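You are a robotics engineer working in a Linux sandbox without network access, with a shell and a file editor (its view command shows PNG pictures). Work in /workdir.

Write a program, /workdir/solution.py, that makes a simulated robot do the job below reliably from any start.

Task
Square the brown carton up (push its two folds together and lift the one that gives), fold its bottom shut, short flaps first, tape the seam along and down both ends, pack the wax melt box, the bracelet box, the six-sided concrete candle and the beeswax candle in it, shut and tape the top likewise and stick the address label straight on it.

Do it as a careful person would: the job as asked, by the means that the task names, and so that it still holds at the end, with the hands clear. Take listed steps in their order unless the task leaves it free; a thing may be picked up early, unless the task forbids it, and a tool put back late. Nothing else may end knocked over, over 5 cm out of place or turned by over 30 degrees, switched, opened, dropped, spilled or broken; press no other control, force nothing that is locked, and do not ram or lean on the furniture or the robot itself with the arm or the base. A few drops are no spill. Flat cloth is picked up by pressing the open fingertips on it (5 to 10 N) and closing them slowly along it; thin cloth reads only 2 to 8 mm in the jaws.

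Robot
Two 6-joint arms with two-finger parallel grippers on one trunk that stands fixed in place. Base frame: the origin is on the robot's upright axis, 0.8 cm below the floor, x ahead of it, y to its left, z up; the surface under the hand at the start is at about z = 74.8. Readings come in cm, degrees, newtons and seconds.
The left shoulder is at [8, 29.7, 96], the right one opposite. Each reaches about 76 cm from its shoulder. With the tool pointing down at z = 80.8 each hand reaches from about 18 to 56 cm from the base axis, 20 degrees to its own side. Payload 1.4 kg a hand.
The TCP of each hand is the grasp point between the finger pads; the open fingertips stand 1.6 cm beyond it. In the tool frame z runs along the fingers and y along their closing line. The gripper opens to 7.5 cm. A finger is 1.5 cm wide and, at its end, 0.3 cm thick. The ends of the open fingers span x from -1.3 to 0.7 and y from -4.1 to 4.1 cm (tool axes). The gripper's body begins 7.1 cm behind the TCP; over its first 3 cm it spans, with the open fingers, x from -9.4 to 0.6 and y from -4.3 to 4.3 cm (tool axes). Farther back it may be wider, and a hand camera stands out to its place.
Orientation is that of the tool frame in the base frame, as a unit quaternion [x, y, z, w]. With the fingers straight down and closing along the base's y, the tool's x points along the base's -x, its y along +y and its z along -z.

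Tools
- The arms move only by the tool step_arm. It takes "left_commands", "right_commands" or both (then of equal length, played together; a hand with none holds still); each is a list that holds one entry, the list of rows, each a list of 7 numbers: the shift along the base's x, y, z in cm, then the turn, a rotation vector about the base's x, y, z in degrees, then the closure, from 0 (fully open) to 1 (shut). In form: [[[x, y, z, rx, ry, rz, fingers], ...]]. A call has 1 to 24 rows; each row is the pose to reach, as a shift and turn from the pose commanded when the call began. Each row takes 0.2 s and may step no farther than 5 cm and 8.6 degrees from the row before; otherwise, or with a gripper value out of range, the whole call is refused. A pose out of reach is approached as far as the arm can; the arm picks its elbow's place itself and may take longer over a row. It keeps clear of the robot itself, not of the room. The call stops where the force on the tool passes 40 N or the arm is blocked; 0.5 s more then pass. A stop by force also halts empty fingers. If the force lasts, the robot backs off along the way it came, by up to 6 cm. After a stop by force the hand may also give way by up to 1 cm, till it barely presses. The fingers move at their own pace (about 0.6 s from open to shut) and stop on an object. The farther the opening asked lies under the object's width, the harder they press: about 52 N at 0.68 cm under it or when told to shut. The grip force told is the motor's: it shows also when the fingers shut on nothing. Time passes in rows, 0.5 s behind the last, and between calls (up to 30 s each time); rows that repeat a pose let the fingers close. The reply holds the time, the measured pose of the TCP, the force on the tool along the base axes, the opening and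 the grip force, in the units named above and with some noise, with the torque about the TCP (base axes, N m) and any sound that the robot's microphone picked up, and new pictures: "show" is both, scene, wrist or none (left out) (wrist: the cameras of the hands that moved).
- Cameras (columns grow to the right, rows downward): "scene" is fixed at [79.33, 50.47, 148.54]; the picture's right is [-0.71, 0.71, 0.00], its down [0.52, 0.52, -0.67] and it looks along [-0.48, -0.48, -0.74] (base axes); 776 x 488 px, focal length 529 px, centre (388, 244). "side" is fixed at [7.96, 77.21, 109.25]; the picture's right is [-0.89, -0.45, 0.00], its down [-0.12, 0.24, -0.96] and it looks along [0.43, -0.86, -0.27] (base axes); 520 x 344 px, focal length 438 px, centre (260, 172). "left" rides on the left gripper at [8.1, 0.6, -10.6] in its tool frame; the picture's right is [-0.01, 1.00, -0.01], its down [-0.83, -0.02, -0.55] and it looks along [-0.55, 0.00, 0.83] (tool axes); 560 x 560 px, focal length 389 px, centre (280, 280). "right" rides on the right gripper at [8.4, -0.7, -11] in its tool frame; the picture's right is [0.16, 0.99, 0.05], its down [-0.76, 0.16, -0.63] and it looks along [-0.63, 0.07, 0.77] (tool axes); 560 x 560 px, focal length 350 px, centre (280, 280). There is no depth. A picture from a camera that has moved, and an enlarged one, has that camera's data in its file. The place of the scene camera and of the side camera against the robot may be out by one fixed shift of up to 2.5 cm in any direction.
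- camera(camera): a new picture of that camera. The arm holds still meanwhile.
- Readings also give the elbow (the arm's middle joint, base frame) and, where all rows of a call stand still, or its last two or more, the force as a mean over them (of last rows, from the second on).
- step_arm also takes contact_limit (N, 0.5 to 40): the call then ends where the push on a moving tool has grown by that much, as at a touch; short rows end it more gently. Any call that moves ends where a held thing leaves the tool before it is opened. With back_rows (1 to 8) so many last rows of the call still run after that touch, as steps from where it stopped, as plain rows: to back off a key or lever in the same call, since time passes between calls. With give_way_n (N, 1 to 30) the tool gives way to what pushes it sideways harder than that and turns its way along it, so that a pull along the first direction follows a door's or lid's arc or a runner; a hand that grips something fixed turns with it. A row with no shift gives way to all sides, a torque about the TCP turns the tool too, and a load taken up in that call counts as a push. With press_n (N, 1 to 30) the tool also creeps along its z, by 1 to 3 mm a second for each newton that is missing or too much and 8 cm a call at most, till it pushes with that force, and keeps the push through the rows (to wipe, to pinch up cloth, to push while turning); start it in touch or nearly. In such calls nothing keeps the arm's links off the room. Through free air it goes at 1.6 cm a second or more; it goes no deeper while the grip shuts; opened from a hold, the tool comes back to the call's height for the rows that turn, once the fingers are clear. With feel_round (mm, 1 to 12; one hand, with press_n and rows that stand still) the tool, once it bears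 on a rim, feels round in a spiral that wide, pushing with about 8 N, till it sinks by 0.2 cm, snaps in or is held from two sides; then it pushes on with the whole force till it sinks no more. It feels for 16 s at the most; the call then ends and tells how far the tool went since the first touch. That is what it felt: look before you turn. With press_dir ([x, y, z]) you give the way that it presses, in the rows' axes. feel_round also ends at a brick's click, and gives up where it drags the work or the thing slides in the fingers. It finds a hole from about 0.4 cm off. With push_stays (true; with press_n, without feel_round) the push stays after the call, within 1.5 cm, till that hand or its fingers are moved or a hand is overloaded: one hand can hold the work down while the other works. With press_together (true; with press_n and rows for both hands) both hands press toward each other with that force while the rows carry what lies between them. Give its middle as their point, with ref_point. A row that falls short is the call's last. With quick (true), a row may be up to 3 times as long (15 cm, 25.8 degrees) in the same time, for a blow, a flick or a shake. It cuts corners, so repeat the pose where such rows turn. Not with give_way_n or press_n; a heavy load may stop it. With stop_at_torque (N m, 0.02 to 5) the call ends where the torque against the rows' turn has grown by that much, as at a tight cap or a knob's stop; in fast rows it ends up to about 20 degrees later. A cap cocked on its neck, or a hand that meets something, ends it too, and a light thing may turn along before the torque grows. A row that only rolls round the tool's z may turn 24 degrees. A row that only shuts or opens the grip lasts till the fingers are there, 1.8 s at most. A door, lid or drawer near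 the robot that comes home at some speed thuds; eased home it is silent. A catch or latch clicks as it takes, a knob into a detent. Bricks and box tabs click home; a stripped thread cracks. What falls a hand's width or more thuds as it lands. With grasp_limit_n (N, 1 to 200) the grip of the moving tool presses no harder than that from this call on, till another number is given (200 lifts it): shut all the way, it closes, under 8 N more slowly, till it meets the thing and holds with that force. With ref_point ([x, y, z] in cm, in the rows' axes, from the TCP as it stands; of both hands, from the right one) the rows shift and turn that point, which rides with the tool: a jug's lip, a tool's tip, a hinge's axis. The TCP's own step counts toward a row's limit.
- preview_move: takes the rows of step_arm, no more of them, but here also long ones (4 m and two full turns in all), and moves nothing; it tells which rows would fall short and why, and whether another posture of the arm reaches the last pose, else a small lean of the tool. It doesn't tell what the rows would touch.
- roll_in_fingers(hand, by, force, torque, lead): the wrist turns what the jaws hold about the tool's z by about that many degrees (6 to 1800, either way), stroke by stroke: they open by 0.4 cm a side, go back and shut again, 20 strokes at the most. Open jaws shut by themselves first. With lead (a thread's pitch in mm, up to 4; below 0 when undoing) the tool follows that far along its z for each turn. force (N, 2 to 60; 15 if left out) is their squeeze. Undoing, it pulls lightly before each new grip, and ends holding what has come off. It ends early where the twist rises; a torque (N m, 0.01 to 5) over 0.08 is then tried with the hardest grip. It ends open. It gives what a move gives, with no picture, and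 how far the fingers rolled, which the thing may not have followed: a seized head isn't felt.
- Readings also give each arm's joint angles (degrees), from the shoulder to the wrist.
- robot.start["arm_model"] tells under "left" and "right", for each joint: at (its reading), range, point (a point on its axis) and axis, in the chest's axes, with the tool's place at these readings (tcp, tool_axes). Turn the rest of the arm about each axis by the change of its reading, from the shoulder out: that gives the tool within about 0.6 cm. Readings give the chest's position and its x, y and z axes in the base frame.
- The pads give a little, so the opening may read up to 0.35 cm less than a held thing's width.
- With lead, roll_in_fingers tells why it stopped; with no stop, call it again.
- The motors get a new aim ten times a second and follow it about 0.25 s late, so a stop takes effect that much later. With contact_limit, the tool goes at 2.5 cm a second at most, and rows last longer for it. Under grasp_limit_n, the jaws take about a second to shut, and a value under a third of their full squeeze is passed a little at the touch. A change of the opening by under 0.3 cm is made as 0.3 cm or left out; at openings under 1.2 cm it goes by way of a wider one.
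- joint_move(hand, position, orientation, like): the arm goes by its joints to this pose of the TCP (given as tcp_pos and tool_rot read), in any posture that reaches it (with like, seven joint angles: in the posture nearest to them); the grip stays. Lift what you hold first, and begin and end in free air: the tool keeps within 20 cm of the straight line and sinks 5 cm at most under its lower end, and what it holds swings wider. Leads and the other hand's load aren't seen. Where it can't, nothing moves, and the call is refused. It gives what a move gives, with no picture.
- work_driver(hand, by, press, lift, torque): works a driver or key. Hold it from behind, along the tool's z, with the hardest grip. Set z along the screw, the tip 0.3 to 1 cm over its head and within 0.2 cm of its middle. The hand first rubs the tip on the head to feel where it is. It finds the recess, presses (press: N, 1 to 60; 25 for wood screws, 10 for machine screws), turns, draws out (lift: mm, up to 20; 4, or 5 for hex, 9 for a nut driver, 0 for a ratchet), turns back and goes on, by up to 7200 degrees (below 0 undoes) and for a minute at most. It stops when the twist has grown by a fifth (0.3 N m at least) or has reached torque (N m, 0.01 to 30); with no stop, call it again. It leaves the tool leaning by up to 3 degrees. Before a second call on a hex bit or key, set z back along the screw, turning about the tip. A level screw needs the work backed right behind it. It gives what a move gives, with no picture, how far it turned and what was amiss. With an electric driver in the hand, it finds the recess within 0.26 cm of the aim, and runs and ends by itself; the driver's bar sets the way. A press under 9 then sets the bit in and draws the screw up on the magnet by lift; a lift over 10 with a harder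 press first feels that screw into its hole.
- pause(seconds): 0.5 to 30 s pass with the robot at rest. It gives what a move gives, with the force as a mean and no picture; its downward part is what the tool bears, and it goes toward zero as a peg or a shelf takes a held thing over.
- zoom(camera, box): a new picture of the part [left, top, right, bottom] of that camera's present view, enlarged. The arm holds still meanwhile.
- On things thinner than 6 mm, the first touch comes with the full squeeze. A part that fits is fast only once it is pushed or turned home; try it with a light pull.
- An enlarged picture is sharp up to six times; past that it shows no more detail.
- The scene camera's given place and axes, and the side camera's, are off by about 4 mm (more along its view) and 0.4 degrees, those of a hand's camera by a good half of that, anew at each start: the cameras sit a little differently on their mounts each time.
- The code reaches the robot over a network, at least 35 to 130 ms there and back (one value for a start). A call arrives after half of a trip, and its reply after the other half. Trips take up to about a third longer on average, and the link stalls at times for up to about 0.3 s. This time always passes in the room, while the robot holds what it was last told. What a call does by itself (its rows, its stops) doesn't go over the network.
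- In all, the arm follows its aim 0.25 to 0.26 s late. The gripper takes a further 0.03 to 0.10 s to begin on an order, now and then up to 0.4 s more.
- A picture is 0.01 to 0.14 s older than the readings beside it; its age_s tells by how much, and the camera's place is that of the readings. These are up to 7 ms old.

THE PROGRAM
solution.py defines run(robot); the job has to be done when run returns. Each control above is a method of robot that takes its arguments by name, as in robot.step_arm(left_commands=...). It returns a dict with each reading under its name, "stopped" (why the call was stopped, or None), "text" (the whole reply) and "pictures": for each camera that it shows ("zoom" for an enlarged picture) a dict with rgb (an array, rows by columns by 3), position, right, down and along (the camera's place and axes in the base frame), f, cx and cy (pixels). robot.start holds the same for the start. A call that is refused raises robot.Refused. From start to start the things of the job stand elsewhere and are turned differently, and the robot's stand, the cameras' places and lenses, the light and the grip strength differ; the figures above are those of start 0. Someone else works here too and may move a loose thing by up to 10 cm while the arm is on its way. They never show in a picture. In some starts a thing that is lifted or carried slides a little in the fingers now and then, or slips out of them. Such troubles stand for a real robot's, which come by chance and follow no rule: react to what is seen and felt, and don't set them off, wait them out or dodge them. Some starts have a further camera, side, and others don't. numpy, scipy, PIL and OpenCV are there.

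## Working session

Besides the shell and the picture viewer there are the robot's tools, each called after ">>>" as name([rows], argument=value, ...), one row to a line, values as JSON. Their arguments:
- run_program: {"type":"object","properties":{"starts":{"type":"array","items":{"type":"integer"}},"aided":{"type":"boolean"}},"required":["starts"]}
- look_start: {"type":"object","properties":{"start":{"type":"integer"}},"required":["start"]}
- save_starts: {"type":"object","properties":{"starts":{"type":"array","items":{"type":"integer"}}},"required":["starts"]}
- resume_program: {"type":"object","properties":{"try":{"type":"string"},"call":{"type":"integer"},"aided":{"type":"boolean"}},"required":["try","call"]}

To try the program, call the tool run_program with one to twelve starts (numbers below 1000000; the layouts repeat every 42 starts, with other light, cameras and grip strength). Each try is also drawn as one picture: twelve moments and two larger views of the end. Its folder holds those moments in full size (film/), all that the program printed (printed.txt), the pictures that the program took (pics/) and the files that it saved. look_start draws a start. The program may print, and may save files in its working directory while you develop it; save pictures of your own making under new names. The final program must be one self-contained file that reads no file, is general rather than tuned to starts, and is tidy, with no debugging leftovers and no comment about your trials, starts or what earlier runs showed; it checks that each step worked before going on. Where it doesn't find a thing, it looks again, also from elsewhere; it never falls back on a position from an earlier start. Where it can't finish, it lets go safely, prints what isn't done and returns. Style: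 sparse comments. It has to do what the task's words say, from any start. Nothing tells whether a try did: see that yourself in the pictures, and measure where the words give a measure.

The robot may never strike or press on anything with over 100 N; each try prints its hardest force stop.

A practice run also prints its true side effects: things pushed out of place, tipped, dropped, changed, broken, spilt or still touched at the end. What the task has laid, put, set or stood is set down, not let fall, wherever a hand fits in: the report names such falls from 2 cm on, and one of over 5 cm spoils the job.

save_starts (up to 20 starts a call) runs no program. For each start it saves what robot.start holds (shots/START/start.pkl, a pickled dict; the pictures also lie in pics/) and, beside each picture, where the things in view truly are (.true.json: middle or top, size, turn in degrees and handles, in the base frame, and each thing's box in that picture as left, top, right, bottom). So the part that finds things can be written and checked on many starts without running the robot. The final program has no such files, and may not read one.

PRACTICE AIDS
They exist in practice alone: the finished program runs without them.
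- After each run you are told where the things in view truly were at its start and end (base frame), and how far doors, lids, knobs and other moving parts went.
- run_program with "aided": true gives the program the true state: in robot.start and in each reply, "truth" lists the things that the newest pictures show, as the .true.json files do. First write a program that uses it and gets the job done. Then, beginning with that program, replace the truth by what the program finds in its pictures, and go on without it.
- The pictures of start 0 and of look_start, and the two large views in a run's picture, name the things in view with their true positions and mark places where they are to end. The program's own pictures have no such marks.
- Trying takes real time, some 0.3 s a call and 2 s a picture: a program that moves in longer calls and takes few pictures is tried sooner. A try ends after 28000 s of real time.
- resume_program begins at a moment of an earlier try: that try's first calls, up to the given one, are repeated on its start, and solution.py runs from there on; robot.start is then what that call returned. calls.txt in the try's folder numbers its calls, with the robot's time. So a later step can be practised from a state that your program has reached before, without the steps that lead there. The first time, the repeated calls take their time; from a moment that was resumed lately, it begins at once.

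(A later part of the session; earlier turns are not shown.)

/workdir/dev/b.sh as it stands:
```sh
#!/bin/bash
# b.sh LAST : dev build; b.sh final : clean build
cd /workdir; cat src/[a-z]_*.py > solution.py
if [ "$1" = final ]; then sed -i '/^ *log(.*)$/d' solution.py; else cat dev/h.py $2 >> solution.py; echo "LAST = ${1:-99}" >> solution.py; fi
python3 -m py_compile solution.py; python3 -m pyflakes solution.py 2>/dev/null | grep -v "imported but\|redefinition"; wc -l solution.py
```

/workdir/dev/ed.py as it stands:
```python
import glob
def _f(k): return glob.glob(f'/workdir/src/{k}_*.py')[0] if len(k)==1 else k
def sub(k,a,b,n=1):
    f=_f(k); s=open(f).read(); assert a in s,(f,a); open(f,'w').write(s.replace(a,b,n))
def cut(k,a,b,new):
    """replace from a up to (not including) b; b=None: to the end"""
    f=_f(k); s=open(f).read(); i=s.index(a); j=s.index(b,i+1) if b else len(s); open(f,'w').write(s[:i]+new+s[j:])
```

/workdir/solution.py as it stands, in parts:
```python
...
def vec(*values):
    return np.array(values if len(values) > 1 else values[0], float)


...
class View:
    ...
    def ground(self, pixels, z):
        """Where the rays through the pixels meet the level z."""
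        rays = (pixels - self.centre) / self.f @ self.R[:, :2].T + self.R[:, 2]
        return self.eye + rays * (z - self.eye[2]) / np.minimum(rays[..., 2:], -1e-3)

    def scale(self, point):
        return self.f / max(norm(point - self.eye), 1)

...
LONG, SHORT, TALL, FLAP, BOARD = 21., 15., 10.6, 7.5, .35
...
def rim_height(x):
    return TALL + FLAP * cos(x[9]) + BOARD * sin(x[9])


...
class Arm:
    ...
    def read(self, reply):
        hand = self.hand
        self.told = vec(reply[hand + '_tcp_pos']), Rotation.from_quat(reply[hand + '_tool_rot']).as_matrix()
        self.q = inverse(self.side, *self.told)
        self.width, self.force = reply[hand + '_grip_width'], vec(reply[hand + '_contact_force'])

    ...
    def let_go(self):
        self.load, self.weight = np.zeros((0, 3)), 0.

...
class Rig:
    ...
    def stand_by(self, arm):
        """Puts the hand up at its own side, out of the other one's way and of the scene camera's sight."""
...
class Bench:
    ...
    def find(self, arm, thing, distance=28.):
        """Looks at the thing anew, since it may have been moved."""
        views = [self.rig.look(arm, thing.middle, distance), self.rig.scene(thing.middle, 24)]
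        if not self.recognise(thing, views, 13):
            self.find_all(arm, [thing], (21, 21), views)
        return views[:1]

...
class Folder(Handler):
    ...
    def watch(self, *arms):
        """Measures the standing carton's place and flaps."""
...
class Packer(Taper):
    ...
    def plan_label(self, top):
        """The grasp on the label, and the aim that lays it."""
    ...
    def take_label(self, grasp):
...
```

```bash
cd /workdir; dev/b.sh final; cat src/e_survey.py src/f_goods.py | grep -v '^ *log(.*)$'
```

```text
2374 solution.py


# ---------------------------------------------------------------- finding things

TABLE_LEVEL = 74.5
SURE = .5
GOODS = (('wax melt box', box_parts, (8.62, 5.27, 2.64), 180),
         ('bracelet box', box_parts, (7.61, 5.58, 3.04), 180),
         ('concrete candle', hex_parts, (5.77, 5., 4.31), 60),
         ('beeswax candle', pillar_parts, (4.21, 4.21, 7.6), 15))


class Thing:
    """A model, its parameters as last seen, how far they may be off, and the turns to try in a search."""

    held, grasp, packed, upset = None, None, None, False

    def __init__(self, name, model, x, spread, yaws):
        self.name, self.model, self.x, self.spread, self.yaws = name, model, vec(x), vec(spread), yaws

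    def guesses(self, reach, views, count):
        return search(self.model, self.x, reach, self.yaws, views, self.spread[0], count)

    def see(self, x, views):
        self.x = x

    @property
    def shape(self):
        return self.model(self.x)

    @property
    def middle(self):
        points = corners(self.shape)
        return (points.min(0) + points.max(0)) / 2


class Carton(Thing):
    def __init__(self, x):
        super().__init__('carton', lying_carton, x, (1.5, 1.5, 0, 5, 0), range(-30, 31, 6))

    def site_of(self, slot):
        return np.concatenate([self.x[:3] + slot[..., :3] @ spin(self.x[3]).T, self.x[3] + slot[..., 3:]], -1)

    def slot_of(self, site):
        return np.r_[(site[:3] - self.x[:3]) @ spin(self.x[3]), site[3:4] - self.x[3]]

    def holds(self, point):
        return bool((abs(self.slot_of(point)[:2]) < (LONG / 2, SHORT / 2)).all())


class Good(Thing):
    """One of the things to pack. Like the gun, it is gripped across its y axis; discs cover it from above."""

    side, squeeze, weight, tilt, foot = 1, 14, 0., -5, 0.
    pivots, play, slack = (0, -12, 12), (.6, .15, .6, 1, 5, 1), .3

    def __init__(self, name, parts, size, period, place):
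        super().__init__(name, partial(rigid, parts(*size)), (*place, 0, 0, 0, 1),
                         (1, 1, 0, 8, 0, 0, .04), range(0, period, 15))
        self.nominal, self.period, self.restaged = vec(size), period, False

    length = property(lambda self: self.nominal[0] * self.x[6])
    width = property(lambda self: self.nominal[1] * self.x[6])
    height = property(lambda self: self.nominal[2] * self.x[6])
    span = property(lambda self: self.length if self.x[5] else self.width)
    hold = property(lambda self: (.75 * self.height - .3) * Z)
    held_parts = property(lambda self: self.model(np.r_[np.zeros(5), self.x[5:]]))

    def guesses(self, reach, views, count):
        """A candle that has been upset may lie on its side."""
        if not self.upset or self.period == 180:
            return super().guesses(reach, views, count)
        topple = vec(0, 0, self.width / 2, 0, 0, 90, 0)
        standing = self.x - self.x[5] / 90 * topple
        return (search(self.model, standing, reach, self.yaws, views, 1, count)
                + search(self.model, standing + topple, reach, range(0, 360, 15), views, 1, 2 * count))

    def see(self, x, views):
        ways = [x, x + np.r_[self.height * attitude(x)[:, 2], 180, 0, 0, 0]] if x[5] and self.period == 60 else [x]
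        self.x = max(ways, key=lambda x: evidence(self.model(x)[-1:], views, self.model(x)[:-1], .5))

    @property
    def discs(self):
        if self.period < 180:
            return vec([(0, 0, self.length / 2)])
        return vec([(end * self.length / 4, 0, .62 * self.width) for end in (-1, 1)])


class Gun(Thing):
    side, squeeze, weight, tilt, foot = -1, 200, 4., 43, 2.9
    pivots, play, slack = (0, 6, 12), (.3, .3, .2, .5, 2, 2), .6
    held_parts = [*GUN_PARTS[:-1], SIDE_PLATE, HANDLE_END]
    period, span, height, hold = 360, 2., 5.7, vec(-5.1, -1.9, -1.2)
    discs = vec((-14, -1.9, 2), (-10, -1.9, 2.5), (-5, -1.9, 2.5), (3.7, .9, 5.4), (9, -3, 3), (13.5, -4, 2.5))

    def __init__(self, place):
        super().__init__('tape gun', partial(rigid, GUN_PARTS), (*place + self.foot * Z, 0, 0, 0, 1),
                         (1.5, 1.5, 0, 6, 0, 0, 0), range(-108, 109, 12))


class Bench:
    """What stands where, as the cameras tell it."""

    def __init__(self, robot):
        self.rig = Rig(robot, self.obstacles)
        self.left, self.right = self.rig.arms
        self.level, self.things = TABLE_LEVEL, []
        self.fixed = [cuboid(14, 120, -90, 90, 60, TABLE_LEVEL + 11), cuboid(62, 120, -50, 50, 60, TABLE_LEVEL + 30)]

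    def obstacles(self, *but):
        return self.fixed + self.screens(*but)

    def screens(self, *but):
        return [solid for thing in self.things if not thing.held and thing not in but for solid in thing.shape]

    def on_table(self, x, y):
        return vec(x, y, self.level)

    def survey(self):
        rig, views, overviews = self.rig, [], []
        for arm in rig.arms:
            rig.stand_by(rig.other(arm))
            postures = []
            for distance in (44, 38, 34, 32, 32, 32):
                views.append(rig.look(arm, self.on_table(45, 0), distance, 55, None, postures))
                postures.append(arm.q)
            for x, y in ((52, 24), (42, 48)):
                overviews.append(rig.look(arm, self.on_table(x, y * arm.side), 42, 65))
        rig.stand_by(self.right)
        views.append(rig.scene(self.on_table(47, 0), 26))
        overviews += [rig.scene(self.on_table(47, y), radius) for y, radius in ((34, 28), (-36, 28), (0, 70))]
        self.find_carton(views)
        for view in overviews:
            view.put(view.locate())
        self.find_table([views[0], views[6], *overviews[1::2], overviews[-1]])
        self.gun = Gun(self.on_table(50, -35))
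        self.feeder = Thing('label', feeder_shape, (50, -42, self.level + 7.5, 0), (1.5, 1.5, .2, 6), range(-96, 97, 12))
        self.goods = [Good(*good, self.on_table(48, 27)) for good in GOODS]
        self.find_all(self.right, [self.gun, self.feeder], (28, 28), [*overviews[2:4], overviews[5]], views)
        self.find_all(self.left, self.goods, (28, 35), [views[0], *overviews[:2], overviews[4]], views[1:])
        self.fixed, self.gun_home = furniture_shape(self.table), self.gun.x[:4].copy()

    def find_table(self, views):
        guesses = search(table_shape, (*self.on_table(26, 0), 0), vec(14, 28), range(-12, 13, 2), views, 2, 8)
        found = best_fit(table_shape, guesses, (3, 3, 0, 3), views, window=2)
        if found.evidence < .4:
            raise Failed('the table was not found')
        self.table = found.x

    def inset(self, points):
        """How far the points lie inside the free part of the table."""
        local = (points - self.table[:3]) @ spin(self.table[3])
        return np.minimum(22.5 - abs(local[..., 0] - 22.5), TABLE_WIDTH / 2 - abs(local[..., 1]))

    def find_all(self, arm, things, reach, views, further=()):
        """Searches round the things' places, takes the surest first, and looks from elsewhere for the rest."""
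        missing = list(things)
        for attempt in range(4):
            found, screens = [], self.screens(*missing)
            for thing in missing:
                for x in thing.guesses(vec(reach), views, 7):
                    best = sorted([*views, *further], key=lambda view: -len(view.support(thing.model(x))))[:5]
                    found.append((fit(thing.model, x, thing.spread, best, thing.spread[0], screens), thing))
            for result, thing in sorted(found, key=lambda item: -item[0].evidence):
                if thing in missing and result.evidence > SURE and self.plausible(thing, result, views):
                    thing.see(result.x, views)
                    missing.remove(thing)
                    self.things += [thing] * (thing not in self.things)
            if not missing:
                return
            missing[0].upset = attempt > 0 or missing[0].upset
            spots = missing[0].x[:2] + vec(reach) * self.rig.random.uniform(-.6, .6, (4, 2))
            views, further = [self.rig.look(arm, self.on_table(*spot), 36) for spot in spots], views
        raise Failed(f'the {missing[0].name} was not found')

    def plausible(self, thing, found, views):
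        """Not where another thing is seen as well, nor in the carton unless it was put there."""
        middle, carton = corners(thing.model(found.x)[:1]).mean(0), self.carton
        if thing is not carton and carton.model is standing_carton and carton.holds(middle) != (thing.packed is not None):
            return False
        rivals = [other for other in self.things if other not in (thing, carton) and clearance(middle[None], 0, other.shape) < .5]
        return all(fit(other.model, other.x, other.spread, views).evidence < found.evidence - .15 for other in rivals)

    def recognise(self, thing, views, reach=0):
        """Updates the thing's place if the views show it there or within reach."""
        guesses = [thing.x, *thing.guesses(reach, views, 3)] if reach else [thing.x]
        spread = thing.spread * (np.arange(len(thing.x)) < 5)
        found = best_fit(thing.model, guesses, spread, views, screens=self.screens(thing))
        if found.evidence < SURE - .05 or not self.plausible(thing, found, views):
            return False
        thing.see(found.x, views)
        return True

    def find(self, arm, thing, distance=28.):
        """Looks at the thing anew, since it may have been moved."""
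        views = [self.rig.look(arm, thing.middle, distance), self.rig.scene(thing.middle, 24)]
        if not self.recognise(thing, views, 13):
            self.find_all(arm, [thing], (21, 21), views)
        return views[:1]

    def find_carton(self, views):
        """Finds the flat carton, which also serves as the pattern for calibrating arms and cameras."""
        def sight(view, guesses, window):
            return best_fit(lying_carton, guesses, (3, 3, 1, 5, 0), [view], window=window, slack=12)

        guess, best = vec(*self.on_table(45, 5), -90, FLAT), Fit(0, None, None)
        for view in views[::6] + views[1::3]:
            found = sight(view, search(lying_carton, guess, (21, 28), range(-88, 90, 8), [view], 2, 3), 2)
            best = max(best, found, key=lambda found: found.evidence)
            if best.evidence > .55:
                break
        x = best.x
        sightings = [sight(view, search(lying_carton, x, 7, (-6, 0, 6), [view], 1.5, 2), 1.5) for view in views]
        x = self.calibrate(x, views, sightings)
        reverse = x + vec(*SHORT * toward(x[3]), 180, 0)
        if evidence(lying_carton(reverse), views) > evidence(lying_carton(x), views) + .02:
            x = reverse
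        x = self.calibrate(x, views, [sight(view, [x], .7) for view in views])
        self.level = x[2]
        self.carton = Carton(x)
        self.things = [self.carton]

    def calibrate(self, guess, views, sightings):
        """Sets the errors of arms and cameras under which the sightings agree, and returns what they show."""
        rig = self.rig

        def marks(x, place):
            points = upright([vec([-10, -12, 0], [-10, 12, 0], [25, 12, 0], [25, -12, 0], [7, 0, 15])], x)[0]
            return (points - place[0]) @ place[1]

        def residuals(state):
            for arm, error in zip(rig.arms, state[:36].reshape(2, -1) * ARM_ERROR):
                arm.assume(error)
            rig.scene_error = state[36:42] * SCENE_ERROR
            x[:4] = guess[:4] + 10 * state[42:]
            misses = vec([(marks(x, view.locate()) - points).ravel() for view, points in seen]) / .35
            size = dot(misses, misses)[:, None] / 40 + 1e-9
            return np.r_[state, (misses * np.sqrt(np.log1p(size) / size)).ravel()]

        seen = [(view, marks(found.x, found.places[0])) for view, found in zip(views, sightings) if found.evidence > .35]
        if len(seen) < 8:
            raise Failed('the carton was not found')
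        x = guess.copy()
        r = residuals(least_squares(residuals, np.zeros(46), ftol=1e-3).x)
        if norm(r[:42]) > 8:
            raise Failed('the views of the carton do not agree')
        for view in views:
            view.put(view.locate())
        return x


# ---------------------------------------------------------------- handling

PAD = vec(-.3, 0, 1)
HOPELESS = 14
Aim = namedtuple('Aim', 'point R grip force by', defaults=(None, ZERO, TIP))


def closure(opening):
    return float(np.clip(1 - opening / 7.5, 0, 1))


def seen_from_base(site, aim):
    """An aim that is given at a site (x, y, z and yaw), or at many sites."""
    S = spin(site[..., 3])
    return aim._replace(point=site[..., :3] + dot(S, aim.point[..., None, :]), R=S @ aim.R, force=S @ aim.force)


def postures(arm, sites, aims):
    aims = [seen_from_base(sites, aim) for aim in aims]
    return np.stack([arm.joints(aim.point, aim.R, aim.by) for aim in aims], -2)


def above(aim, height, back=0.):
    return aim._replace(point=aim.point + height * Z - back * aim.R[..., 2], force=ZERO)


def grasp_on(item, tilt, roll, cant=0., along=0.):
    cant, along = (vec(value)[..., None] * toward(roll) for value in (cant, along))
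    return Aim(item.hold + along, turn(cant) @ leaning(tilt, roll, roll), by=PAD)


def one_of(aims, index):
    return aims._replace(point=aims.point[index], R=aims.R[index])


def rolled(grasp, angle):
    return grasp._replace(point=grasp.point @ turn(-angle * X), R=turn(angle * X) @ grasp.R)


def dots(shape):
    """Points round the solids' ends."""
    return np.vstack([np.linspace(solid, np.roll(solid, 1, 1), 5).reshape(-1, 3) for solid in shape])


class Handler(Bench):
    """Picks things up and sets them down."""

    def orders(self, arm, site, aims):
        orders = [arm.to(*seen_from_base(site, aim)) for aim in aims]
        self.rig.make_way(arm, orders)
        return orders

    def go(self, arm, site, aim, pace=1.):
        self.rig.travel(arm, *self.orders(arm, site, [aim]), pace)

    def play(self, site, paths, speed=1., **options):
        self.rig.move({arm: self.orders(arm, site, aims) for arm, aims in paths.items()}, speed, **options)

    def settle(self, arm, site, aim, tolerance=.2):
        """Makes up for the arm's lag, and returns the site as it then has to be ordered."""
        wanted, site = seen_from_base(site, aim).point, site[:4].copy()
        for _ in range(3):
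            lag = wanted - arm.point(aim.by)
            if norm(lag) < tolerance:
                break
            site[:3] += .8 * np.clip(lag, -1, 1)
            self.play(site, {arm: [aim]})
        return site

    def short_of(self, arm, site, aim):
        return (arm.point(aim.by) - seen_from_base(site, aim).point)[2]

    def take(self, arm, thing, widths, force, weight=0.):
        opened = arm.order.grip
        self.rig.grip(arm, 1, force)
        if not widths[0] < arm.width < widths[1]:
            self.rig.grip(arm, opened)
            raise Failed(f'the {thing.name} is not in the fingers')
        arm.carry(thing.shape, weight)
        thing.held = arm

    def release(self, thing, site, opening):
        arm, thing.held, thing.upset = thing.held, None, False
        thing.x[:4] = site[:4]
        arm.let_go()
        self.rig.grip(arm, closure(opening))

    def arm_for(self, item):
        return self.left if item.side > 0 else self.right

    def still_there(self, item, view):
        before = item.x
        return self.recognise(item, [view]) and norm((item.x - before)[:2]) < 1

    def pick(self, item, plan):
        """Lifts the item by the grasp that the plan returns first; the plan returns nothing if it has moved things."""
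        arm, planned = self.arm_for(item), None
        for _ in range(8):
            views = self.find(arm, item)
            hidden = planned is not None and norm(item.x[:2] - planned[:2]) < .7
            chosen, planned = plan(), item.x
            if chosen is None:
                planned = None
                continue
            grasp = chosen[0]
            self.go(arm, item.x, above(grasp, 5.5)._replace(grip=closure(max(item.span + 2, 5))))
            views.append(self.rig.view(arm))
            if not (hidden or self.still_there(item, views[-1])):
                continue
            self.recognise(item, views)
            site = item.x
            self.play(site, {arm: [above(grasp, 3.5), grasp]}, contact_limit=22)
            if self.short_of(arm, site, grasp) < .8 and (hidden or self.still_there(item, self.rig.view(arm))):
                item.x, item.grasp = site, grasp
                self.take(arm, item, item.span + vec(-.7, .6), item.squeeze, item.weight)
            self.play(site, {arm: [above(grasp, 6)]}, 1.5)
            if item.held:
                return chosen
        raise Failed(f'the {item.name} could not be picked up')

    def in_hand(self, item, grasp):
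        """The grasp as the hand's camera shows it, since things slide in the fingers."""
        arm = item.held
        views = [self.rig.view(arm)] + ([self.rig.scene(arm.point(), 20)] if item is self.gun else [])
        R = arm.pose()[1] @ grasp.R.T
        origin = arm.point(PAD) - R @ grasp.point
        sliding = frame(Z, grasp.R[:, 1])

        def model(x):
            return placed(item.held_parts, *(R @ part for part in slid(x)))

        def slid(x):
            S = turn(sliding @ x[3:])
            return origin @ R + sliding @ x[:3] + grasp.point - S @ grasp.point, S

        guesses = [vec(0, 0, 0, 0, pitch, 0) for pitch in item.pivots]
        found = best_fit(model, guesses, item.play, views, window=.6, slack=item.slack)
        if found.evidence < (.33 if item is self.gun else .4):
            return grasp
        shift, S = slid(found.x)
        return grasp._replace(point=(grasp.point + origin @ R - shift) @ S, R=S.T @ grasp.R)

    def put(self, item, site, grasp):
        arm = item.held
        self.go(arm, site, above(grasp, 5), .7)
        grasp = self.in_hand(item, grasp)
        self.play(site, {arm: [above(grasp, .1)]})
        self.release(item, site, max(item.span + 2, 5))
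        self.play(site, {arm: [above(grasp, 5.5)]}, 2)

    def room_for(self, item, sites, zone):
        """The gap between the item, at each of the sites, and those points of the zone that are low enough."""
        low = zone[zone[:, 2] < self.level + item.height + 1, :2]
        centres = seen_from_base(sites[..., None, :], Aim(item.discs, np.eye(3))).point[..., :2]
        return (KDTree(low).query(centres)[0] - item.discs[:, 2]).min(-1)

    def awkward(self, item, sites):
        """How hard it is to take the item from the sites in the grasp that the work with it needs."""
        roll = np.arange(0, 360, max(item.period, 60))
        flaws = lack(margin(postures(self.arm_for(item), sites, [grasp_on(item, item.tilt, r) for r in roll])), 15)
        return np.minimum(flaws.min(-1), 12) + np.minimum(flaws, 3).mean(-1) / 5

    def card_behind(self, item):
        """The instruction card's room, cut back as far as the item shows it to be free."""
        ahead = toward(self.table[3])
        return placed(self.fixed[1:], max(0, ((corners(item.shape) - self.table[:3]) @ ahead).max() - 41) * ahead, np.eye(3))

    def neighbours(self, item):
        return self.screens(item, self.carton) if self.carton.model is lying_carton else self.screens(item)

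    def grasp_flaws(self, item, sites, grasps, others):
        """How far each grasp lacks reach or room, with the item at each of the sites."""
        arm = self.arm_for(item)
        q = postures(arm, sites[..., None, :], [grasps, above(grasps, 6)])
        return lack(margin(q).min(-1), 10) + lack(self.rig.gap(arm, q, 7, others).min(-1), 1)

    def plan_shift(self, item, sites, price, lying=0):
        """A grasp, the grasp as it sets the item down (upright if it can), and its pose at the best of the sites."""
        arm, others, box = self.arm_for(item), self.neighbours(item), item.period == 180
        centres = seen_from_base(sites[:, None], Aim(item.discs, np.eye(3))).point
        price = (price + 2 * lack(self.room_for(item, sites, dots(others) * (X + Y)), 5)
                 + 4 * lack((self.inset(centres) - item.discs[:, 2]).min(1), 2))
        handy = np.argsort(price + self.rig.random.uniform(0, .8, len(price)))[:400]
        roll, tilt, cant, along = grid(range(0, 360, item.period), range(max(-20, item.tilt - 33), 56, 5),
                                       (-10, 0, 10) if box else [0], (0, -item.length / 4) if box else [0])
        if item.x[5]:
            roll, tilt, cant, along = grid((-90, 90), range(-135, 136, 5), [0], [0])
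            others += self.fixed[:1]
        up = rolled(grasp_on(item, tilt, roll, cant, along), item.x[5])
        cost = ((tilt - item.tilt + lying * sin(roll)) / 50) ** 2 + abs(cant) / 10 - along / 3
        easy = np.argsort(cost + self.grasp_flaws(item, item.x, up, others))[:12]
        k, g = (values.astype(int) for values in grid(handy, easy))
        down = rolled(grasp_on(item, tilt[g], roll[g], 0, along[g]), lying)
        q = np.concatenate([postures(arm, item.x, [up, above(up, 6)])[g], postures(arm, sites[k], [down, above(down, 5.5)])], 1)
        cost = cost[g] + price[k] + norm(q[:, 0] - q[:, 2], axis=1) / 300
        best, flaw = self.rig.choose({arm: q}, cost, 1, opening=7, shape=others + self.card_behind(item))
        if flaw > 2.5 and item.x[5] > lying:
            radial = abs(sin(sites[:, 3] - heading(sites[:, :3] - shoulder(1))))
            return self.plan_shift(item, sites + vec(0, 0, item.width / 2, 0), price + 3 * radial, 90)
        if flaw > 2.5 and item is not self.gun and not lying and (self.clear_lane(item) or self.coax(item, up)):
            return None
        if flaw > HOPELESS:
            raise Failed(f'the {item.name} is out of reach')
        return one_of(up, g[best]), one_of(down, best), np.r_[sites[k[best]], 0, lying, item.x[6]]

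    def shift(self, item, sites, price):
        _, item.grasp, item.x = self.pick(item, lambda: self.plan_shift(item, sites, price))
        self.put(item, item.x, item.grasp)

    def set_aside(self, item, zone):
        """Moves the item to a handy place outside the zone."""
        sites = np.stack(grid(range(22, 68, 2), item.side * np.arange(10, 70, 2), [self.level + item.foot], range(0, 360, 15)), -1)
        self.shift(item, sites, 2 * lack(self.room_for(item, sites, zone), 3) + self.awkward(item, sites) / 2)

    def work_zone(self):
        points = np.stack(grid(range(28, 65), range(-20, 19), [self.level]), -1)
        return points[norm(points - self.on_table(46, -1), 3, axis=1) < 18]

    def restage(self, good, *zones):
        good.restaged = True
        self.set_aside(good, np.vstack([self.work_zone(), dots(self.carton.shape) * (X + Y), *zones]))

    def clear_lane(self, good):
        """Moves one of the goods that lie beside this one or between it and the arm, if there is any."""
        inward = unit(shoulder(1) - good.x[:3])
        lane = np.vstack([(dots(good.shape) + step * inward) * (X + Y) for step in (0, 4, 8)])
        for other in self.goods:
            if other is not good and other.packed is None and not other.restaged and self.room_for(other, other.x, lane) < 1.5:
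                self.restage(other, lane)
                return True
        return False

    def coax(self, good, grasps):
        """Draws a good with a fingertip to where one of the grasps does better, if there is such a way."""
        arm, others, box = self.left, self.neighbours(good), good.period == 180
        way, offset = grid(range(90, 450, np.clip(good.period, 30, 90)), (-.3, 0, .3) if box else [0])
        size = vec(good.length if box else good.width, good.width, 0)
        touch = (toward(way) / 2 + offset[:, None] * toward(way + 90)) * size + 1.3 * Z
        after = good.x[:4] + np.c_[-3.5 * toward(way + good.x[3]), 10 * dot(touch, toward(way + 90))]
        flaws = np.sqrt(self.grasp_flaws(good, np.vstack([good.x[:4], after]), grasps, others).min(1))
        gain = flaws[0] - flaws[1:] - lack(self.room_for(good, after, dots(others)) + 1, 1.5) - lack(self.inset(after[:, :3]), 3)
        k, out, tilt, direction, roll = grid(range(len(way)), (1.2, 3.2), (0, 15, 30, 40, 50, 58),
                                             range(-60, 61, 20), range(-112, 113, 28))
        k, direction = k.astype(int), direction + heading(good.x[:3] - shoulder(1)) - good.x[3]
        R, outward = leaning(tilt, direction, direction + roll), toward(way[k])
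        aims = [Aim(touch[k] + outward * vec(far)[..., None] + up * Z, R, 1)
                for far, up in ((out, good.height + .7), (out, 0), (-2.5, 0), (-1.5, good.height + 2))]
        cost = (tilt / 60) ** 2 + (roll / 120) ** 2 - out / 2 - 2 * gain[k]
        best, flaw = self.rig.choose({arm: postures(arm, good.x, aims)}, cost, 1, opening=0,
                                     shape=others + self.fixed[:1] + self.card_behind(good))
        if flaw > 5 or gain[k[best]] < 0:
            return False
        aims = [one_of(aim, best) for aim in aims]
        self.go(arm, good.x, aims[0])
        self.play(good.x, {arm: aims[1:]}, .7)
        return True
```

```bash
cd /workdir; cat src/i_pack.py | grep -v '^ *log(.*)$'; sed -n 1,40p src/a_geo.py; grep -n "#" solution.py | cut -c1-150
```

```text
# ---------------------------------------------------------------- packing and labelling

FLOOR = 2 * BOARD
SPREAD_FLAP = ((12, 0, 5.5), (0, 0, 5.5), (-20, 2, 5.5), (-45, 4, 5.3), (-70, 5, 5), (-95, 6, 4.5), (-110, 7, 4.3))
LABEL_SPOT = vec(-1, -3.1, 0)


def canted(good, grasp, rotvec):
    """The grasp as it sets the good down on one edge, which keeps the wrist off the long flaps."""
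    S = turn(rotvec)
    return grasp._replace(point=dot(S, grasp.point[..., None, :]) + good.width / 2 * sin(norm(rotvec, axis=-1))[..., None] * Z,
                          R=S @ grasp.R)


def pinch_label(azimuth, dip, flip):
    """Level jaws on the free end of the label, at the corner that they come from."""
    z = toward(azimuth) * cos(dip)[..., None] - np.multiply.outer(sin(dip), Z)
    point = -5.6 * X - np.multiply.outer(np.clip(azimuth / 13, -2.6, 2.6), Y)
    return Aim(point, frame(z, np.multiply.outer(flip, Z)), by=ZERO)


def lay_label(azimuth, flip, top, height):
    """The label's far end comes to the carton first, and both its sides are level."""
    level = pinch_label(azimuth, 0 * azimuth, flip)
    return level._replace(point=level.point + LABEL_SPOT + np.multiply.outer(top + height, Z),
                          R=turn(np.multiply.outer(6.5 * height, Y)) @ level.R)


def press_label(top, R, x, z, down=0.):
    return Aim(LABEL_SPOT + vec(x, 0, top + z), R, 1, -down * Z)


class Packer(Taper):
    def packing_site(self):
        sites = self.sites(range(36, 52), range(-4, 13), range(40, 86, 5))
        aims = {arm: [push_short_flap(arm.side, TALL, *stage) for stage in ((-110, 0, 4.3, -1), (-85, 0, 9.5), (100, 0, 4.3))]
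                for arm in self.rig.arms}
        aims[self.right] += [pinch_right_flap(TALL), above(pinch_right_flap(TALL), 5)]
        aims[self.left] += [Aim(vec(5 * end, 0, z), leaning(-12, 90 + 90 * end, 90 + 90 * end)) for end in (-1, 1) for z in (2, 19)]
        cost = norm((sites - vec(44, 2, self.level, 45)) / vec(10, 10, 1, 30), axis=1)
        flared = seen_from_base(sites[:, None], Aim(FOOTPRINT * (1.7, 1, 0), np.eye(3))).point
        cost += sum(lack(norm(flared - good.x[:3], axis=-1).min(1), 7) for good in self.goods) / 3
        return self.choose_site(sites, cost, FOOTPRINT, aims)

    def open_top(self):
        """Bends the short flaps outward, which leaves room for the hand."""
        carton, arms = self.carton, self.rig.arms
        self.watch(*arms)
        self.carry(self.packing_site())

        def both(*stages):
            return {arm: [push_short_flap(arm.side, TALL, *stage, -1) for stage in stages] for arm in arms}

        for _ in range(3):
            for arm, (aim,) in both((9, 0, 10)).items():
                self.go(arm, carton.x, aim)
            self.play(carton.x, both(*SPREAD_FLAP), .7)
            self.rig.wait(6)
            self.play(carton.x, both((-80, 0, 4.5), (-40, 0, 6), (-20, 0, 10)), 1.5)
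            carton.x[[NEAR_FLAP, FAR_FLAP]] = -60
            self.watch(*arms)
            if carton.x[[NEAR_FLAP, FAR_FLAP]].max() < -45:
                return
        raise Failed('the top flaps do not stay open')

    def slot(self, good):
        """The boxes go on each other at the far end, the concrete candle to the near end, the tall one between."""
        lower, upper, concrete, _ = self.goods
        furthest = LONG / 2 - .7 - good.length / 2
        if good is lower:
            return vec(furthest, -.5, FLOOR)
        if good is upper:
            return vec(min(furthest, lower.packed[0]), lower.packed[1], FLOOR + lower.height)
        if good is concrete:
            return vec(-furthest, -1.8, FLOOR)
        return vec((concrete.packed[0] + lower.packed[0]) / 2 - 1.3, 1.5, FLOOR)

    def plan_packing(self, good):
        """A grasp, the grasp once the good is lifted, the cant to set it down with, and its slot."""
        arm, box, tall = self.left, good.period == 180, good.height > good.length
        if good.x[5]:
            return self.restage(good)
        tilts, alongs = grid(range(-25, 16, 5), np.linspace(0, .33, 4) * good.length if box else [0])
        rolls, cants = grid(range(0, 360, good.period), (0, -10, 10) if box else [0])
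        up = grasp_on(good, *np.broadcast_arrays(tilts[:, None], rolls, cants, alongs[:, None]))
        picks = self.grasp_flaws(good, good.x, up, self.screens(good)) + abs(cants) / 20
        g, way, x, y, lean = grid(range(len(tilts)), np.add.outer((0, 180), [0] if box else (0, -10, 10)),
                                  np.linspace(-.9, .9, 7) if tall else (0, -.3), (0, -.5, .5, -1, 1),
                                  [0] if tall else (0, -6, 6, -11, 11))
        g = g.astype(int)
        k, ideal = picks.argmin(1)[g], self.slot(good)
        slots = np.c_[ideal + np.c_[x * np.sign(ideal[0]), y, 0 * x], way - rolls[k]]
        leans = lean[:, None] * toward(rolls[k])
        down = canted(good, grasp_on(good, tilts[g], rolls[k], 0, alongs[g]), leans)
        sites = self.carton.site_of(slots)
        q = postures(arm, sites, [above(down, height) for height in (0, 4, 8, 12)])
        cost = picks.min(1)[g] + abs(y) / 4 + alongs[g] / 10 + abs(tilts[g]) / 100 + abs(lean) / 25
        cost += 2 * lack(self.room_for(good, sites, dots(self.screens(good, self.carton))), 1.8) if tall else abs(x)
        best, flaw = self.rig.choose({arm: q}, cost, 1.3, opening=good.width + .6, shape=self.screens(good), alone=True)
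        g, k = g[best], k[best]
        if picks[g, k] + flaw > 3 and not good.restaged or picks[g, k] > HOPELESS:
            return self.restage(good)
        return (*(grasp_on(good, tilts[g], rolls[k], cant, alongs[g]) for cant in (cants[k], 0)), leans[best], slots[best])

    def follow_carton(self):
        for good in self.goods:
            if good.packed is not None:
                good.x[:4] = self.carton.site_of(good.packed)

    def pack_one(self, good):
        carton, arm = self.carton, self.left
        _, grasp, lean, slot = self.pick(good, lambda: self.plan_packing(good))
        for _ in range(3):
            before = carton.x
            self.go(arm, carton.site_of(slot), above(grasp, 12.5 - slot[2]), .7)
            self.watch()
            if norm((carton.x - before)[:2]) < 1:
                break
        grasp = canted(good, self.in_hand(good, grasp), lean)
        found = fit(standing_carton, carton.x, STANDING_SPREAD, [self.rig.view(arm)], .8, slack=.3)
        if found.evidence > .35:
            carton.x = found.x
        self.follow_carton()
        self.lower_into_slot(good, grasp, slot)

    def lower_into_slot(self, good, grasp, slot):
        """The low goods are drawn up to the end walls, to leave room for the tall one."""
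        carton, arm = self.carton, self.left
        site, hover, low = carton.site_of(slot), above(grasp, 11.5 - slot[2]), above(grasp, .25)
        self.play(site, {arm: [hover]})
        track = self.settle(arm, site, hover)
        self.play(track, {arm: [low]}, contact_limit=22)
        if self.short_of(arm, site, low) > .8:
            self.play(track, {arm: [hover]}, 1.5)
            raise Failed(f'the {good.name} does not get down to its place')
        tuck = np.r_[.5 * np.sign(slot[0]) * toward(carton.x[3]), 0] * (good.height < good.length)
        self.play(track + tuck, {arm: [low]})
        self.release(good, site + tuck, good.width + 1)
        good.packed = carton.slot_of(good.x)
        self.play(track, {arm: [hover]}, 1.5)
        if not self.recognise(good, [self.rig.view(arm), self.rig.look(arm, good.middle, 30, 75)], 3):
            raise Failed(f'the {good.name} is not where it was set down')
        good.packed = carton.slot_of(good.x)

    def pack(self):
        self.rig.stand_by(self.right)
        for good in self.goods:
            if good.packed is None:
                self.pack_one(good)
        self.things = [thing for thing in self.things if thing not in self.goods]

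    def fold_top_short_flaps(self):
        self.watch(*self.rig.arms)
        self.clear_long_flaps()
        if not any(self.bend_short_flaps(angle, 8) > 48 for angle in (100, 106, 110)):
            raise Failed('the short flaps do not stay folded')

    def plan_label(self, top):
        """The grasp on the label, and the aim that lays it."""
        arm, carton = self.right, self.carton
        azimuth, dip, flip, height = grid(range(-50, 61, 5), (8, 12, 16, 22), (1, -1), (1.6, 2.2, 2.8, 3.4))
        grasp, lay = pinch_label(azimuth, dip, flip), lay_label(azimuth, flip, top, height)
        q = np.concatenate([postures(arm, self.feeder.x, [grasp, above(grasp, 0, 4), above(grasp, 8, 3)]),
                            postures(arm, carton.x, [lay, above(lay, 0, 7), above(lay, 6)])], 1)
        gaps = self.rig.gap(arm, q, 1.2, carton.shape, True)
        cost = (abs(azimuth - 25) / 60 + abs(dip - 12) / 12 + abs(height - 2) / 2
                + lack(gaps[:, :3].min(1), 1.5) + lack(gaps[:, 3:].min(1), .7))
        best, flaw = self.rig.choose({arm: q}, cost, 1.5, opening=2, shape=self.obstacles(self.feeder, carton), alone=True)
        return one_of(grasp, best), one_of(lay, best)

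    def plan_pressing(self, top):
        """How the left fingers get at the label while the right ones hold it."""
        tilt, azimuth, roll = grid(range(20, 66, 5), range(-140, -19, 10), range(-60, 61, 20))
        R = leaning(tilt, azimuth, azimuth + roll)
        q = postures(self.left, self.carton.x, [press_label(top, R, x, z) for x, z in ((3, 5), (0, 2), (0, 0))])
        best, flaw = self.rig.choose({self.left: q}, abs(tilt - 35) / 80 + abs(roll) / 120, 1.5, opening=0,
                                     shape=self.obstacles(self.carton))
        return partial(press_label, top, R[best])

    def take_label(self, grasp):
        arm, site = self.right, self.feeder.x
        ready = above(grasp, 0, 4)._replace(grip=closure(2 + self.rig.attempt / 2))
        self.go(arm, site, ready)
        track = self.settle(arm, site, ready)
        self.play(track, {arm: [grasp]})
        self.rig.grip(arm, 1, 20)
        if arm.width < .01:
            self.rig.grip(arm, ready.grip)
            self.play(track, {arm: [ready]})
            raise Failed('the label is not in the fingers')
        self.play(track, {arm: [above(grasp, 2, 1)]}, .5)
        self.play(track, {arm: [above(grasp, 8, 3)]})
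        arm.carry(upright([cuboid(-4, 5.7, -3.8, 3.8, 4, 8)], site))

    def label(self):
        rig, left, right = self.rig, self.left, self.right
        self.find(right, self.feeder)
        top = rim_height(self.carton.x) + BOARD
        grasp, lay = self.plan_label(top)
        self.take_label(grasp)
        self.watch(left)
        rig.stand_by(left)
        site = self.carton.x
        self.go(right, site, above(lay, 6), .6)
        track = self.settle(right, site, above(lay, 6))
        self.play(track, {right: [lay]}, .6)
        right.let_go()
        press = self.plan_pressing(top)
        self.go(left, site, press(3.4, 5))
        self.play(site, {left: [press(3.4, 0), press(3.4, 0, 9)]}, .7, rest=4)
        away = unit((lay.point - press(3.4, 0).point) * (X + Y))
        self.play(track, {right: [lay._replace(grip=.85)]}, rest=4)
        self.play(track, {right: [lay._replace(point=lay.point + far * away - low * Z) for far, low in ((3.5, .7), (6.5, 0))]}, .6)
        self.play(site, {left: [press(3.4, 2), press(0, 2), press(0, 0), press(0, 0, 8)]}, .7)
        self.play(site, {left: [press(0, 2), press(-4, 2), press(-4, 0), press(-4, 0, 8), press(-4, 5)]}, .7)
        rig.stand_by(right)
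        self.find_label()

    def find_label(self):
        """Where the label lies on the carton."""
        views = self.watch(*self.rig.arms)
        spot = self.carton.site_of(np.r_[LABEL_SPOT + (rim_height(self.carton.x) + BOARD) * Z, 0])
        found = best_fit(label_shape, search(label_shape, spot, 5, range(-24, 25, 8), views), (1, 1, 0, 5), views)
        if found.evidence < SURE:
            raise Failed('the label is not on the carton')
        return found.x

    def smooth_label(self):
        site, arm = self.find_label(), self.left
        self.rig.stand_by(self.right)
        R = self.plan_pressing(site[2] - self.level)(0, 0).R
        spots = [vec(x, y, 0) for y in (1.8, -1.8) for x in np.sign(y) * vec(4.3, 0, -4.3)]
        self.go(arm, site, Aim(spots[0] + 4 * Z, R, 1))
        self.play(site, {arm: [Aim(spot + up * Z, R, 1, -down * Z) for spot in spots
                               for up, down in ((1.5, 0), (0, 0), (0, 10), (0, 10), (0, 10), (1.5, 0))]})
        self.rig.stand_by(arm)
        if abs(site[3] - self.carton.x[3]) > 6:
            print('The label is not quite straight.')
"""Sets up, packs, tapes and labels a folding carton with two arms. Units: cm, degrees, N."""
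import re
from collections import namedtuple
from contextlib import suppress
from functools import partial

import cv2
import numpy as np
from scipy.optimize import least_squares
from scipy.sparse.csgraph import shortest_path
from scipy.spatial import KDTree
from scipy.spatial.distance import cdist
from scipy.spatial.transform import Rotation

X, Y, Z = np.eye(3)
ZERO = np.zeros(3)
norm = np.linalg.norm


class Failed(Exception):
    """A step did not work out."""


# ---------------------------------------------------------------- geometry

def vec(*values):
    return np.array(values if len(values) > 1 else values[0], float)


def unit(v):
    return v / norm(v, axis=-1, keepdims=True)


def dot(a, b):
    return (a * b).sum(-1)


def cos(angle):
    return np.cos(np.radians(angle))

24:# ---------------------------------------------------------------- geometry
85:# ---------------------------------------------------------------- arm model
151:# ---------------------------------------------------------------- shapes
152:# A shape is a list of convex prisms, each given as its two rings of corners.
237:# ---------------------------------------------------------------- pictures
424:# ---------------------------------------------------------------- the things
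526:# ---------------------------------------------------------------- the robot
528:# How far the truth may lie from the readings: joint zeros, TCP shift, base tilt, camera shift, camera turn.
856:# ---------------------------------------------------------------- finding things
1105:# ---------------------------------------------------------------- handling
1363:# ---------------------------------------------------------------- the carton
1827:# ---------------------------------------------------------------- taping and turning over
1830:# Roller along the seam and above the top, the gun's pitch, push outward and downward, the gun's yaw.
2036:# ---------------------------------------------------------------- packing and labelling
2276:# ---------------------------------------------------------------- the job
```

```bash
cd /workdir; python3 - <<'E'
exec(open('/workdir/dev/ed.py').read())
sub('i','''        self.find(right, self.feeder)
        top = rim_height(self.carton.x) + BOARD
        grasp, lay = self.plan_label(top)
        self.take_label(grasp)
        self.watch(left)
        rig.stand_by(left)
        site = self.carton.x
''','''        top = rim_height(self.carton.x) + BOARD
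        if not len(right.load) or right.width < LABEL_IN_JAWS:
            right.let_go()
            self.find(right, self.feeder)
            grasp, self.laying = self.plan_label(top)
            self.take_label(grasp)
        self.watch(left)
        rig.stand_by(left)
        site, lay = self.carton.x, self.laying
''')
sub('i',"if arm.width < .01:","if arm.width < LABEL_IN_JAWS:")
sub('i',"LABEL_SPOT = vec(-1, -3.1, 0)\n","LABEL_SPOT = vec(-1, -3.1, 0)\nLABEL_IN_JAWS = .01\n")
E
cat > dev/tidy.py <<'E'
import ast
s=open('/workdir/solution.py').read(); L=s.split('\n')
for f in ast.walk(ast.parse(s)):
    if isinstance(f,ast.FunctionDef):
        names=[n for n in ast.walk(f) if isinstance(n,ast.Name)]
        loaded={n.id for n in names if isinstance(n.ctx,ast.Load)}
        for n in names:
            if isinstance(n.ctx,ast.Store) and n.id not in loaded and n.id!='_':
                if n.id=='flaw': L[n.lineno-1]=L[n.lineno-1].replace('best, flaw','best, _')
                else: print('unused',f.name,n.id,n.lineno)
        for a in f.args.args:
            if a.arg not in loaded and a.arg!='self': print('unused arg',f.name,a.arg)
s='\n'.join(L); open('/workdir/solution.py','w').write(s)
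import re
for n in set(re.findall(r'(?:def|class) (\w+)',s))|set(re.findall(r'^([A-Z_]+) =',s,re.M)):
    if len(re.findall(r'\b'+n+r'\b',s))<2: print('unused name',n)
print('longest',max(map(len,L)))
E
sed -i "s|then sed -i '/^ \*log(.\*)\$/d' solution.py;|then sed -i '/^ *log(.*)\$/d' solution.py; python3 dev/tidy.py;|" dev/b.sh; cat dev/b.sh; dev/b.sh final; grep -n "log(\|miss(\|flaps()\|truth\|open(" solution.py; sed -n 424,526p solution.py
```

```text
#!/bin/bash
# b.sh LAST : dev build; b.sh final : clean build
cd /workdir; cat src/[a-z]_*.py > solution.py
if [ "$1" = final ]; then sed -i '/^ *log(.*)$/d' solution.py; python3 dev/tidy.py; else cat dev/h.py $2 >> solution.py; echo "LAST = ${1:-99}" >> solution.py; fi
python3 -m py_compile solution.py; python3 -m pyflakes solution.py 2>/dev/null | grep -v "imported but\|redefinition"; wc -l solution.py
unused arg pillar_parts _
unused arg see views
unused name ground
longest 133
2377 solution.py
245:    r, g, b = cv2.split(cv2.GaussianBlur(np.log(rgb.astype(np.float32) + 12), (0, 0), .8))
528:# How far the truth may lie from the readings: joint zeros, TCP shift, base tilt, camera shift, camera turn.
839:        cost = norm(q - arm.q, axis=1) / 70 + (4 * np.log(far / distance)) ** 2 + ((steep - slope) / 20) ** 2
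1541:    def break_open(self, attempt):
1620:                self.break_open(attempt)
1706:        self.clear_long_flaps()
1950:            self.fold_long_flaps()
2190:        self.clear_long_flaps()
# ---------------------------------------------------------------- the things

LONG, SHORT, TALL, FLAP, BOARD = 21., 15., 10.6, 7.5, .35
FLAT = 2.1
TABLE_DEPTH, TABLE_WIDTH = 69.5, 119.5
ROLLER, ROLLER_RADIUS = vec(14.15, -5.05, 0), 1.2


def carton_panels(corner, upper, lower):
    """The carton about its middle; flap angles go round from the +y wall, counter-clockwise."""
    skew = toward(corner) * SHORT / 2
    ring = vec(LONG / 2 * X + skew, -LONG / 2 * X + skew, -LONG / 2 * X - skew, LONG / 2 * X - skew)
    shape = []
    for k in range(4):
        start, run = ring[k], ring[(k + 1) % 4] - ring[k]
        along = unit(run)
        inward = np.cross(Z, along)
        rim = TALL / 2 - BOARD * (k % 2)
        shape.append(block(start - rim * Z, run, 2 * rim * Z, -BOARD * inward))
        for up, angle in ((Z, upper[k]), (-Z, lower[k])):
            out, normal = up * cos(angle) + inward * sin(angle), up * sin(angle) - inward * cos(angle)
            shape.append(block(start + rim * up + .25 * along, run - .5 * along, FLAP * out, BOARD * normal))
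    return shape


def upright(shape, x):
    """Every model starts with the parameters x, y, z and yaw."""
    return placed(shape, x[:3], spin(x[3]))


def attitude(x):
    return Rotation.from_euler('ZYX', x[3:6], degrees=True).as_matrix()


def rigid(parts, x):
    """Goes on with pitch, roll and scale."""
    return placed(parts, x[:3], attitude(x) * x[6])


def lying_carton(x):
    """By the wall that it lies on, heading from the left fold to the right one, and its corner angle."""
    middle = BOARD * Z + SHORT / 2 * vec(cos(x[4]), 0, sin(x[4]))
    return upright(placed(carton_panels(x[4], [0] * 4, [0] * 4), middle, turn(90 * X)), x)


def rim_height(x):
    return TALL + FLAP * cos(x[9]) + BOARD * sin(x[9])


def standing_carton(x):
    """Goes on with the corner angle, the four upper flaps and the lower ones."""
    return upright(carton_panels(x[4], x[5:9], [x[9]] * 4), x[:4] + vec(0, 0, rim_height(x) - TALL / 2, 0))


def tumbled(points, pitch):
    """Points about the middle of the walls, when the carton has rolled by the pitch from standing bottom up."""
    return points @ turn(-pitch * Y) + np.interp(abs(pitch), (0, 90, 180), (TALL / 2 + FLAP, LONG / 2 + BOARD, TALL / 2 + BOARD)) * Z


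def tumbling_carton(x):
    return upright([tumbled(solid, x[4]) for solid in carton_panels(90, [90] * 4, [0] * 4)], x)


def label_shape(x):
    return upright([cuboid(-5.7, 5.7, -3.8, 3.8, -.03, 0), cuboid(4.25, 5.7, -3.8, 3.8, 0, .01)], x)


def feeder_shape(x):
    return upright([cuboid(-2.4, 8.3, -5.87, 5.87, -7.4, -.25)], x) + label_shape(x)


def table_shape(x):
    return upright([cuboid(0, TABLE_DEPTH, -TABLE_WIDTH / 2, TABLE_WIDTH / 2, -.05, 0)], x)


def furniture_shape(x):
    """The table, and the room that the instruction card at its back may take."""
    return upright([cuboid(0, TABLE_DEPTH, -TABLE_WIDTH / 2, TABLE_WIDTH / 2, -20, 0),
                    prism(vec([45, -40, 0], [68, -40, 0], [68, -40, 29], [58, -40, 29]), 80 * Y)], x)


def box_parts(length, width, height):
    a, b = length / 2, width / 2
    return [cuboid(-a, a, -b, b, 0, height), cuboid(-.88 * a, .88 * a, -.82 * b, .82 * b, height, height + .01)]


def hex_parts(length, width, height):
    return [column(0, 0, length / 2, 0, height, 6), column(0, 0, .415 * width, height, height + .01, 6)]


def pillar_parts(_, width, height):
    return [column(0, 0, width / 2, 0, height, 16)]


GUN_PARTS = [column(3.7, .87, 5.36, -2.45, 2.35, 24), column(3.7, .87, 3.68, 2.4, 2.45, 20),
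             column(3.7, .87, 1.5, 2.7, 2.75, 10), column(*ROLLER[:2], ROLLER_RADIUS, -2.4, 2.5, 10),
             cuboid(-15.1, -2.3, -2.9, -.92, -1.58, 1.25)]
SIDE_PLATE = prism(vec((-3.55, 2.1, -2.9), (-3.55, -3.4, -2.9), (15.45, -4.9, -2.9), (6.85, 2.1, -2.9)), .2 * Z)
HANDLE_END = prism(vec([vec(-14.87, -1.9 + .55 * np.sign(cos(a)), 1.05 * np.sign(sin(a))) + .45 * vec(0, cos(a), sin(a))
                        for a in np.add.outer(range(0, 360, 90), (1, 45, 89)).flat]), -.09 * X)


# ---------------------------------------------------------------- the robot
```

```bash
cd /workdir; grep -n -B1 -A6 "def ground" src/b_vis.py; grep -n "\.ground(" dev/*.py | head -3
```

```text
145-
146:    def ground(self, pixels, z):
147-        """Where the rays through the pixels meet the level z."""
148-        rays = (pixels - self.centre) / self.f @ self.R[:, :2].T + self.R[:, 2]
149-        return self.eye + rays * (z - self.eye[2]) / np.minimum(rays[..., 2:], -1e-3)
150-
151-    def scale(self, point):
152-        return self.f / max(norm(point - self.eye), 1)
```

```bash
cd /workdir; python3 - <<'E'
exec(open('/workdir/dev/ed.py').read())
cut('b',"    def ground(self","    def scale(self","")
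E
dev/b.sh final; rm -rf /tmp/src_085; cp -r src /tmp/src_085; cp solution.py /tmp/final_085.py
```

```text
unused arg pillar_parts _
unused arg see views
longest 133
2372 solution.py
```

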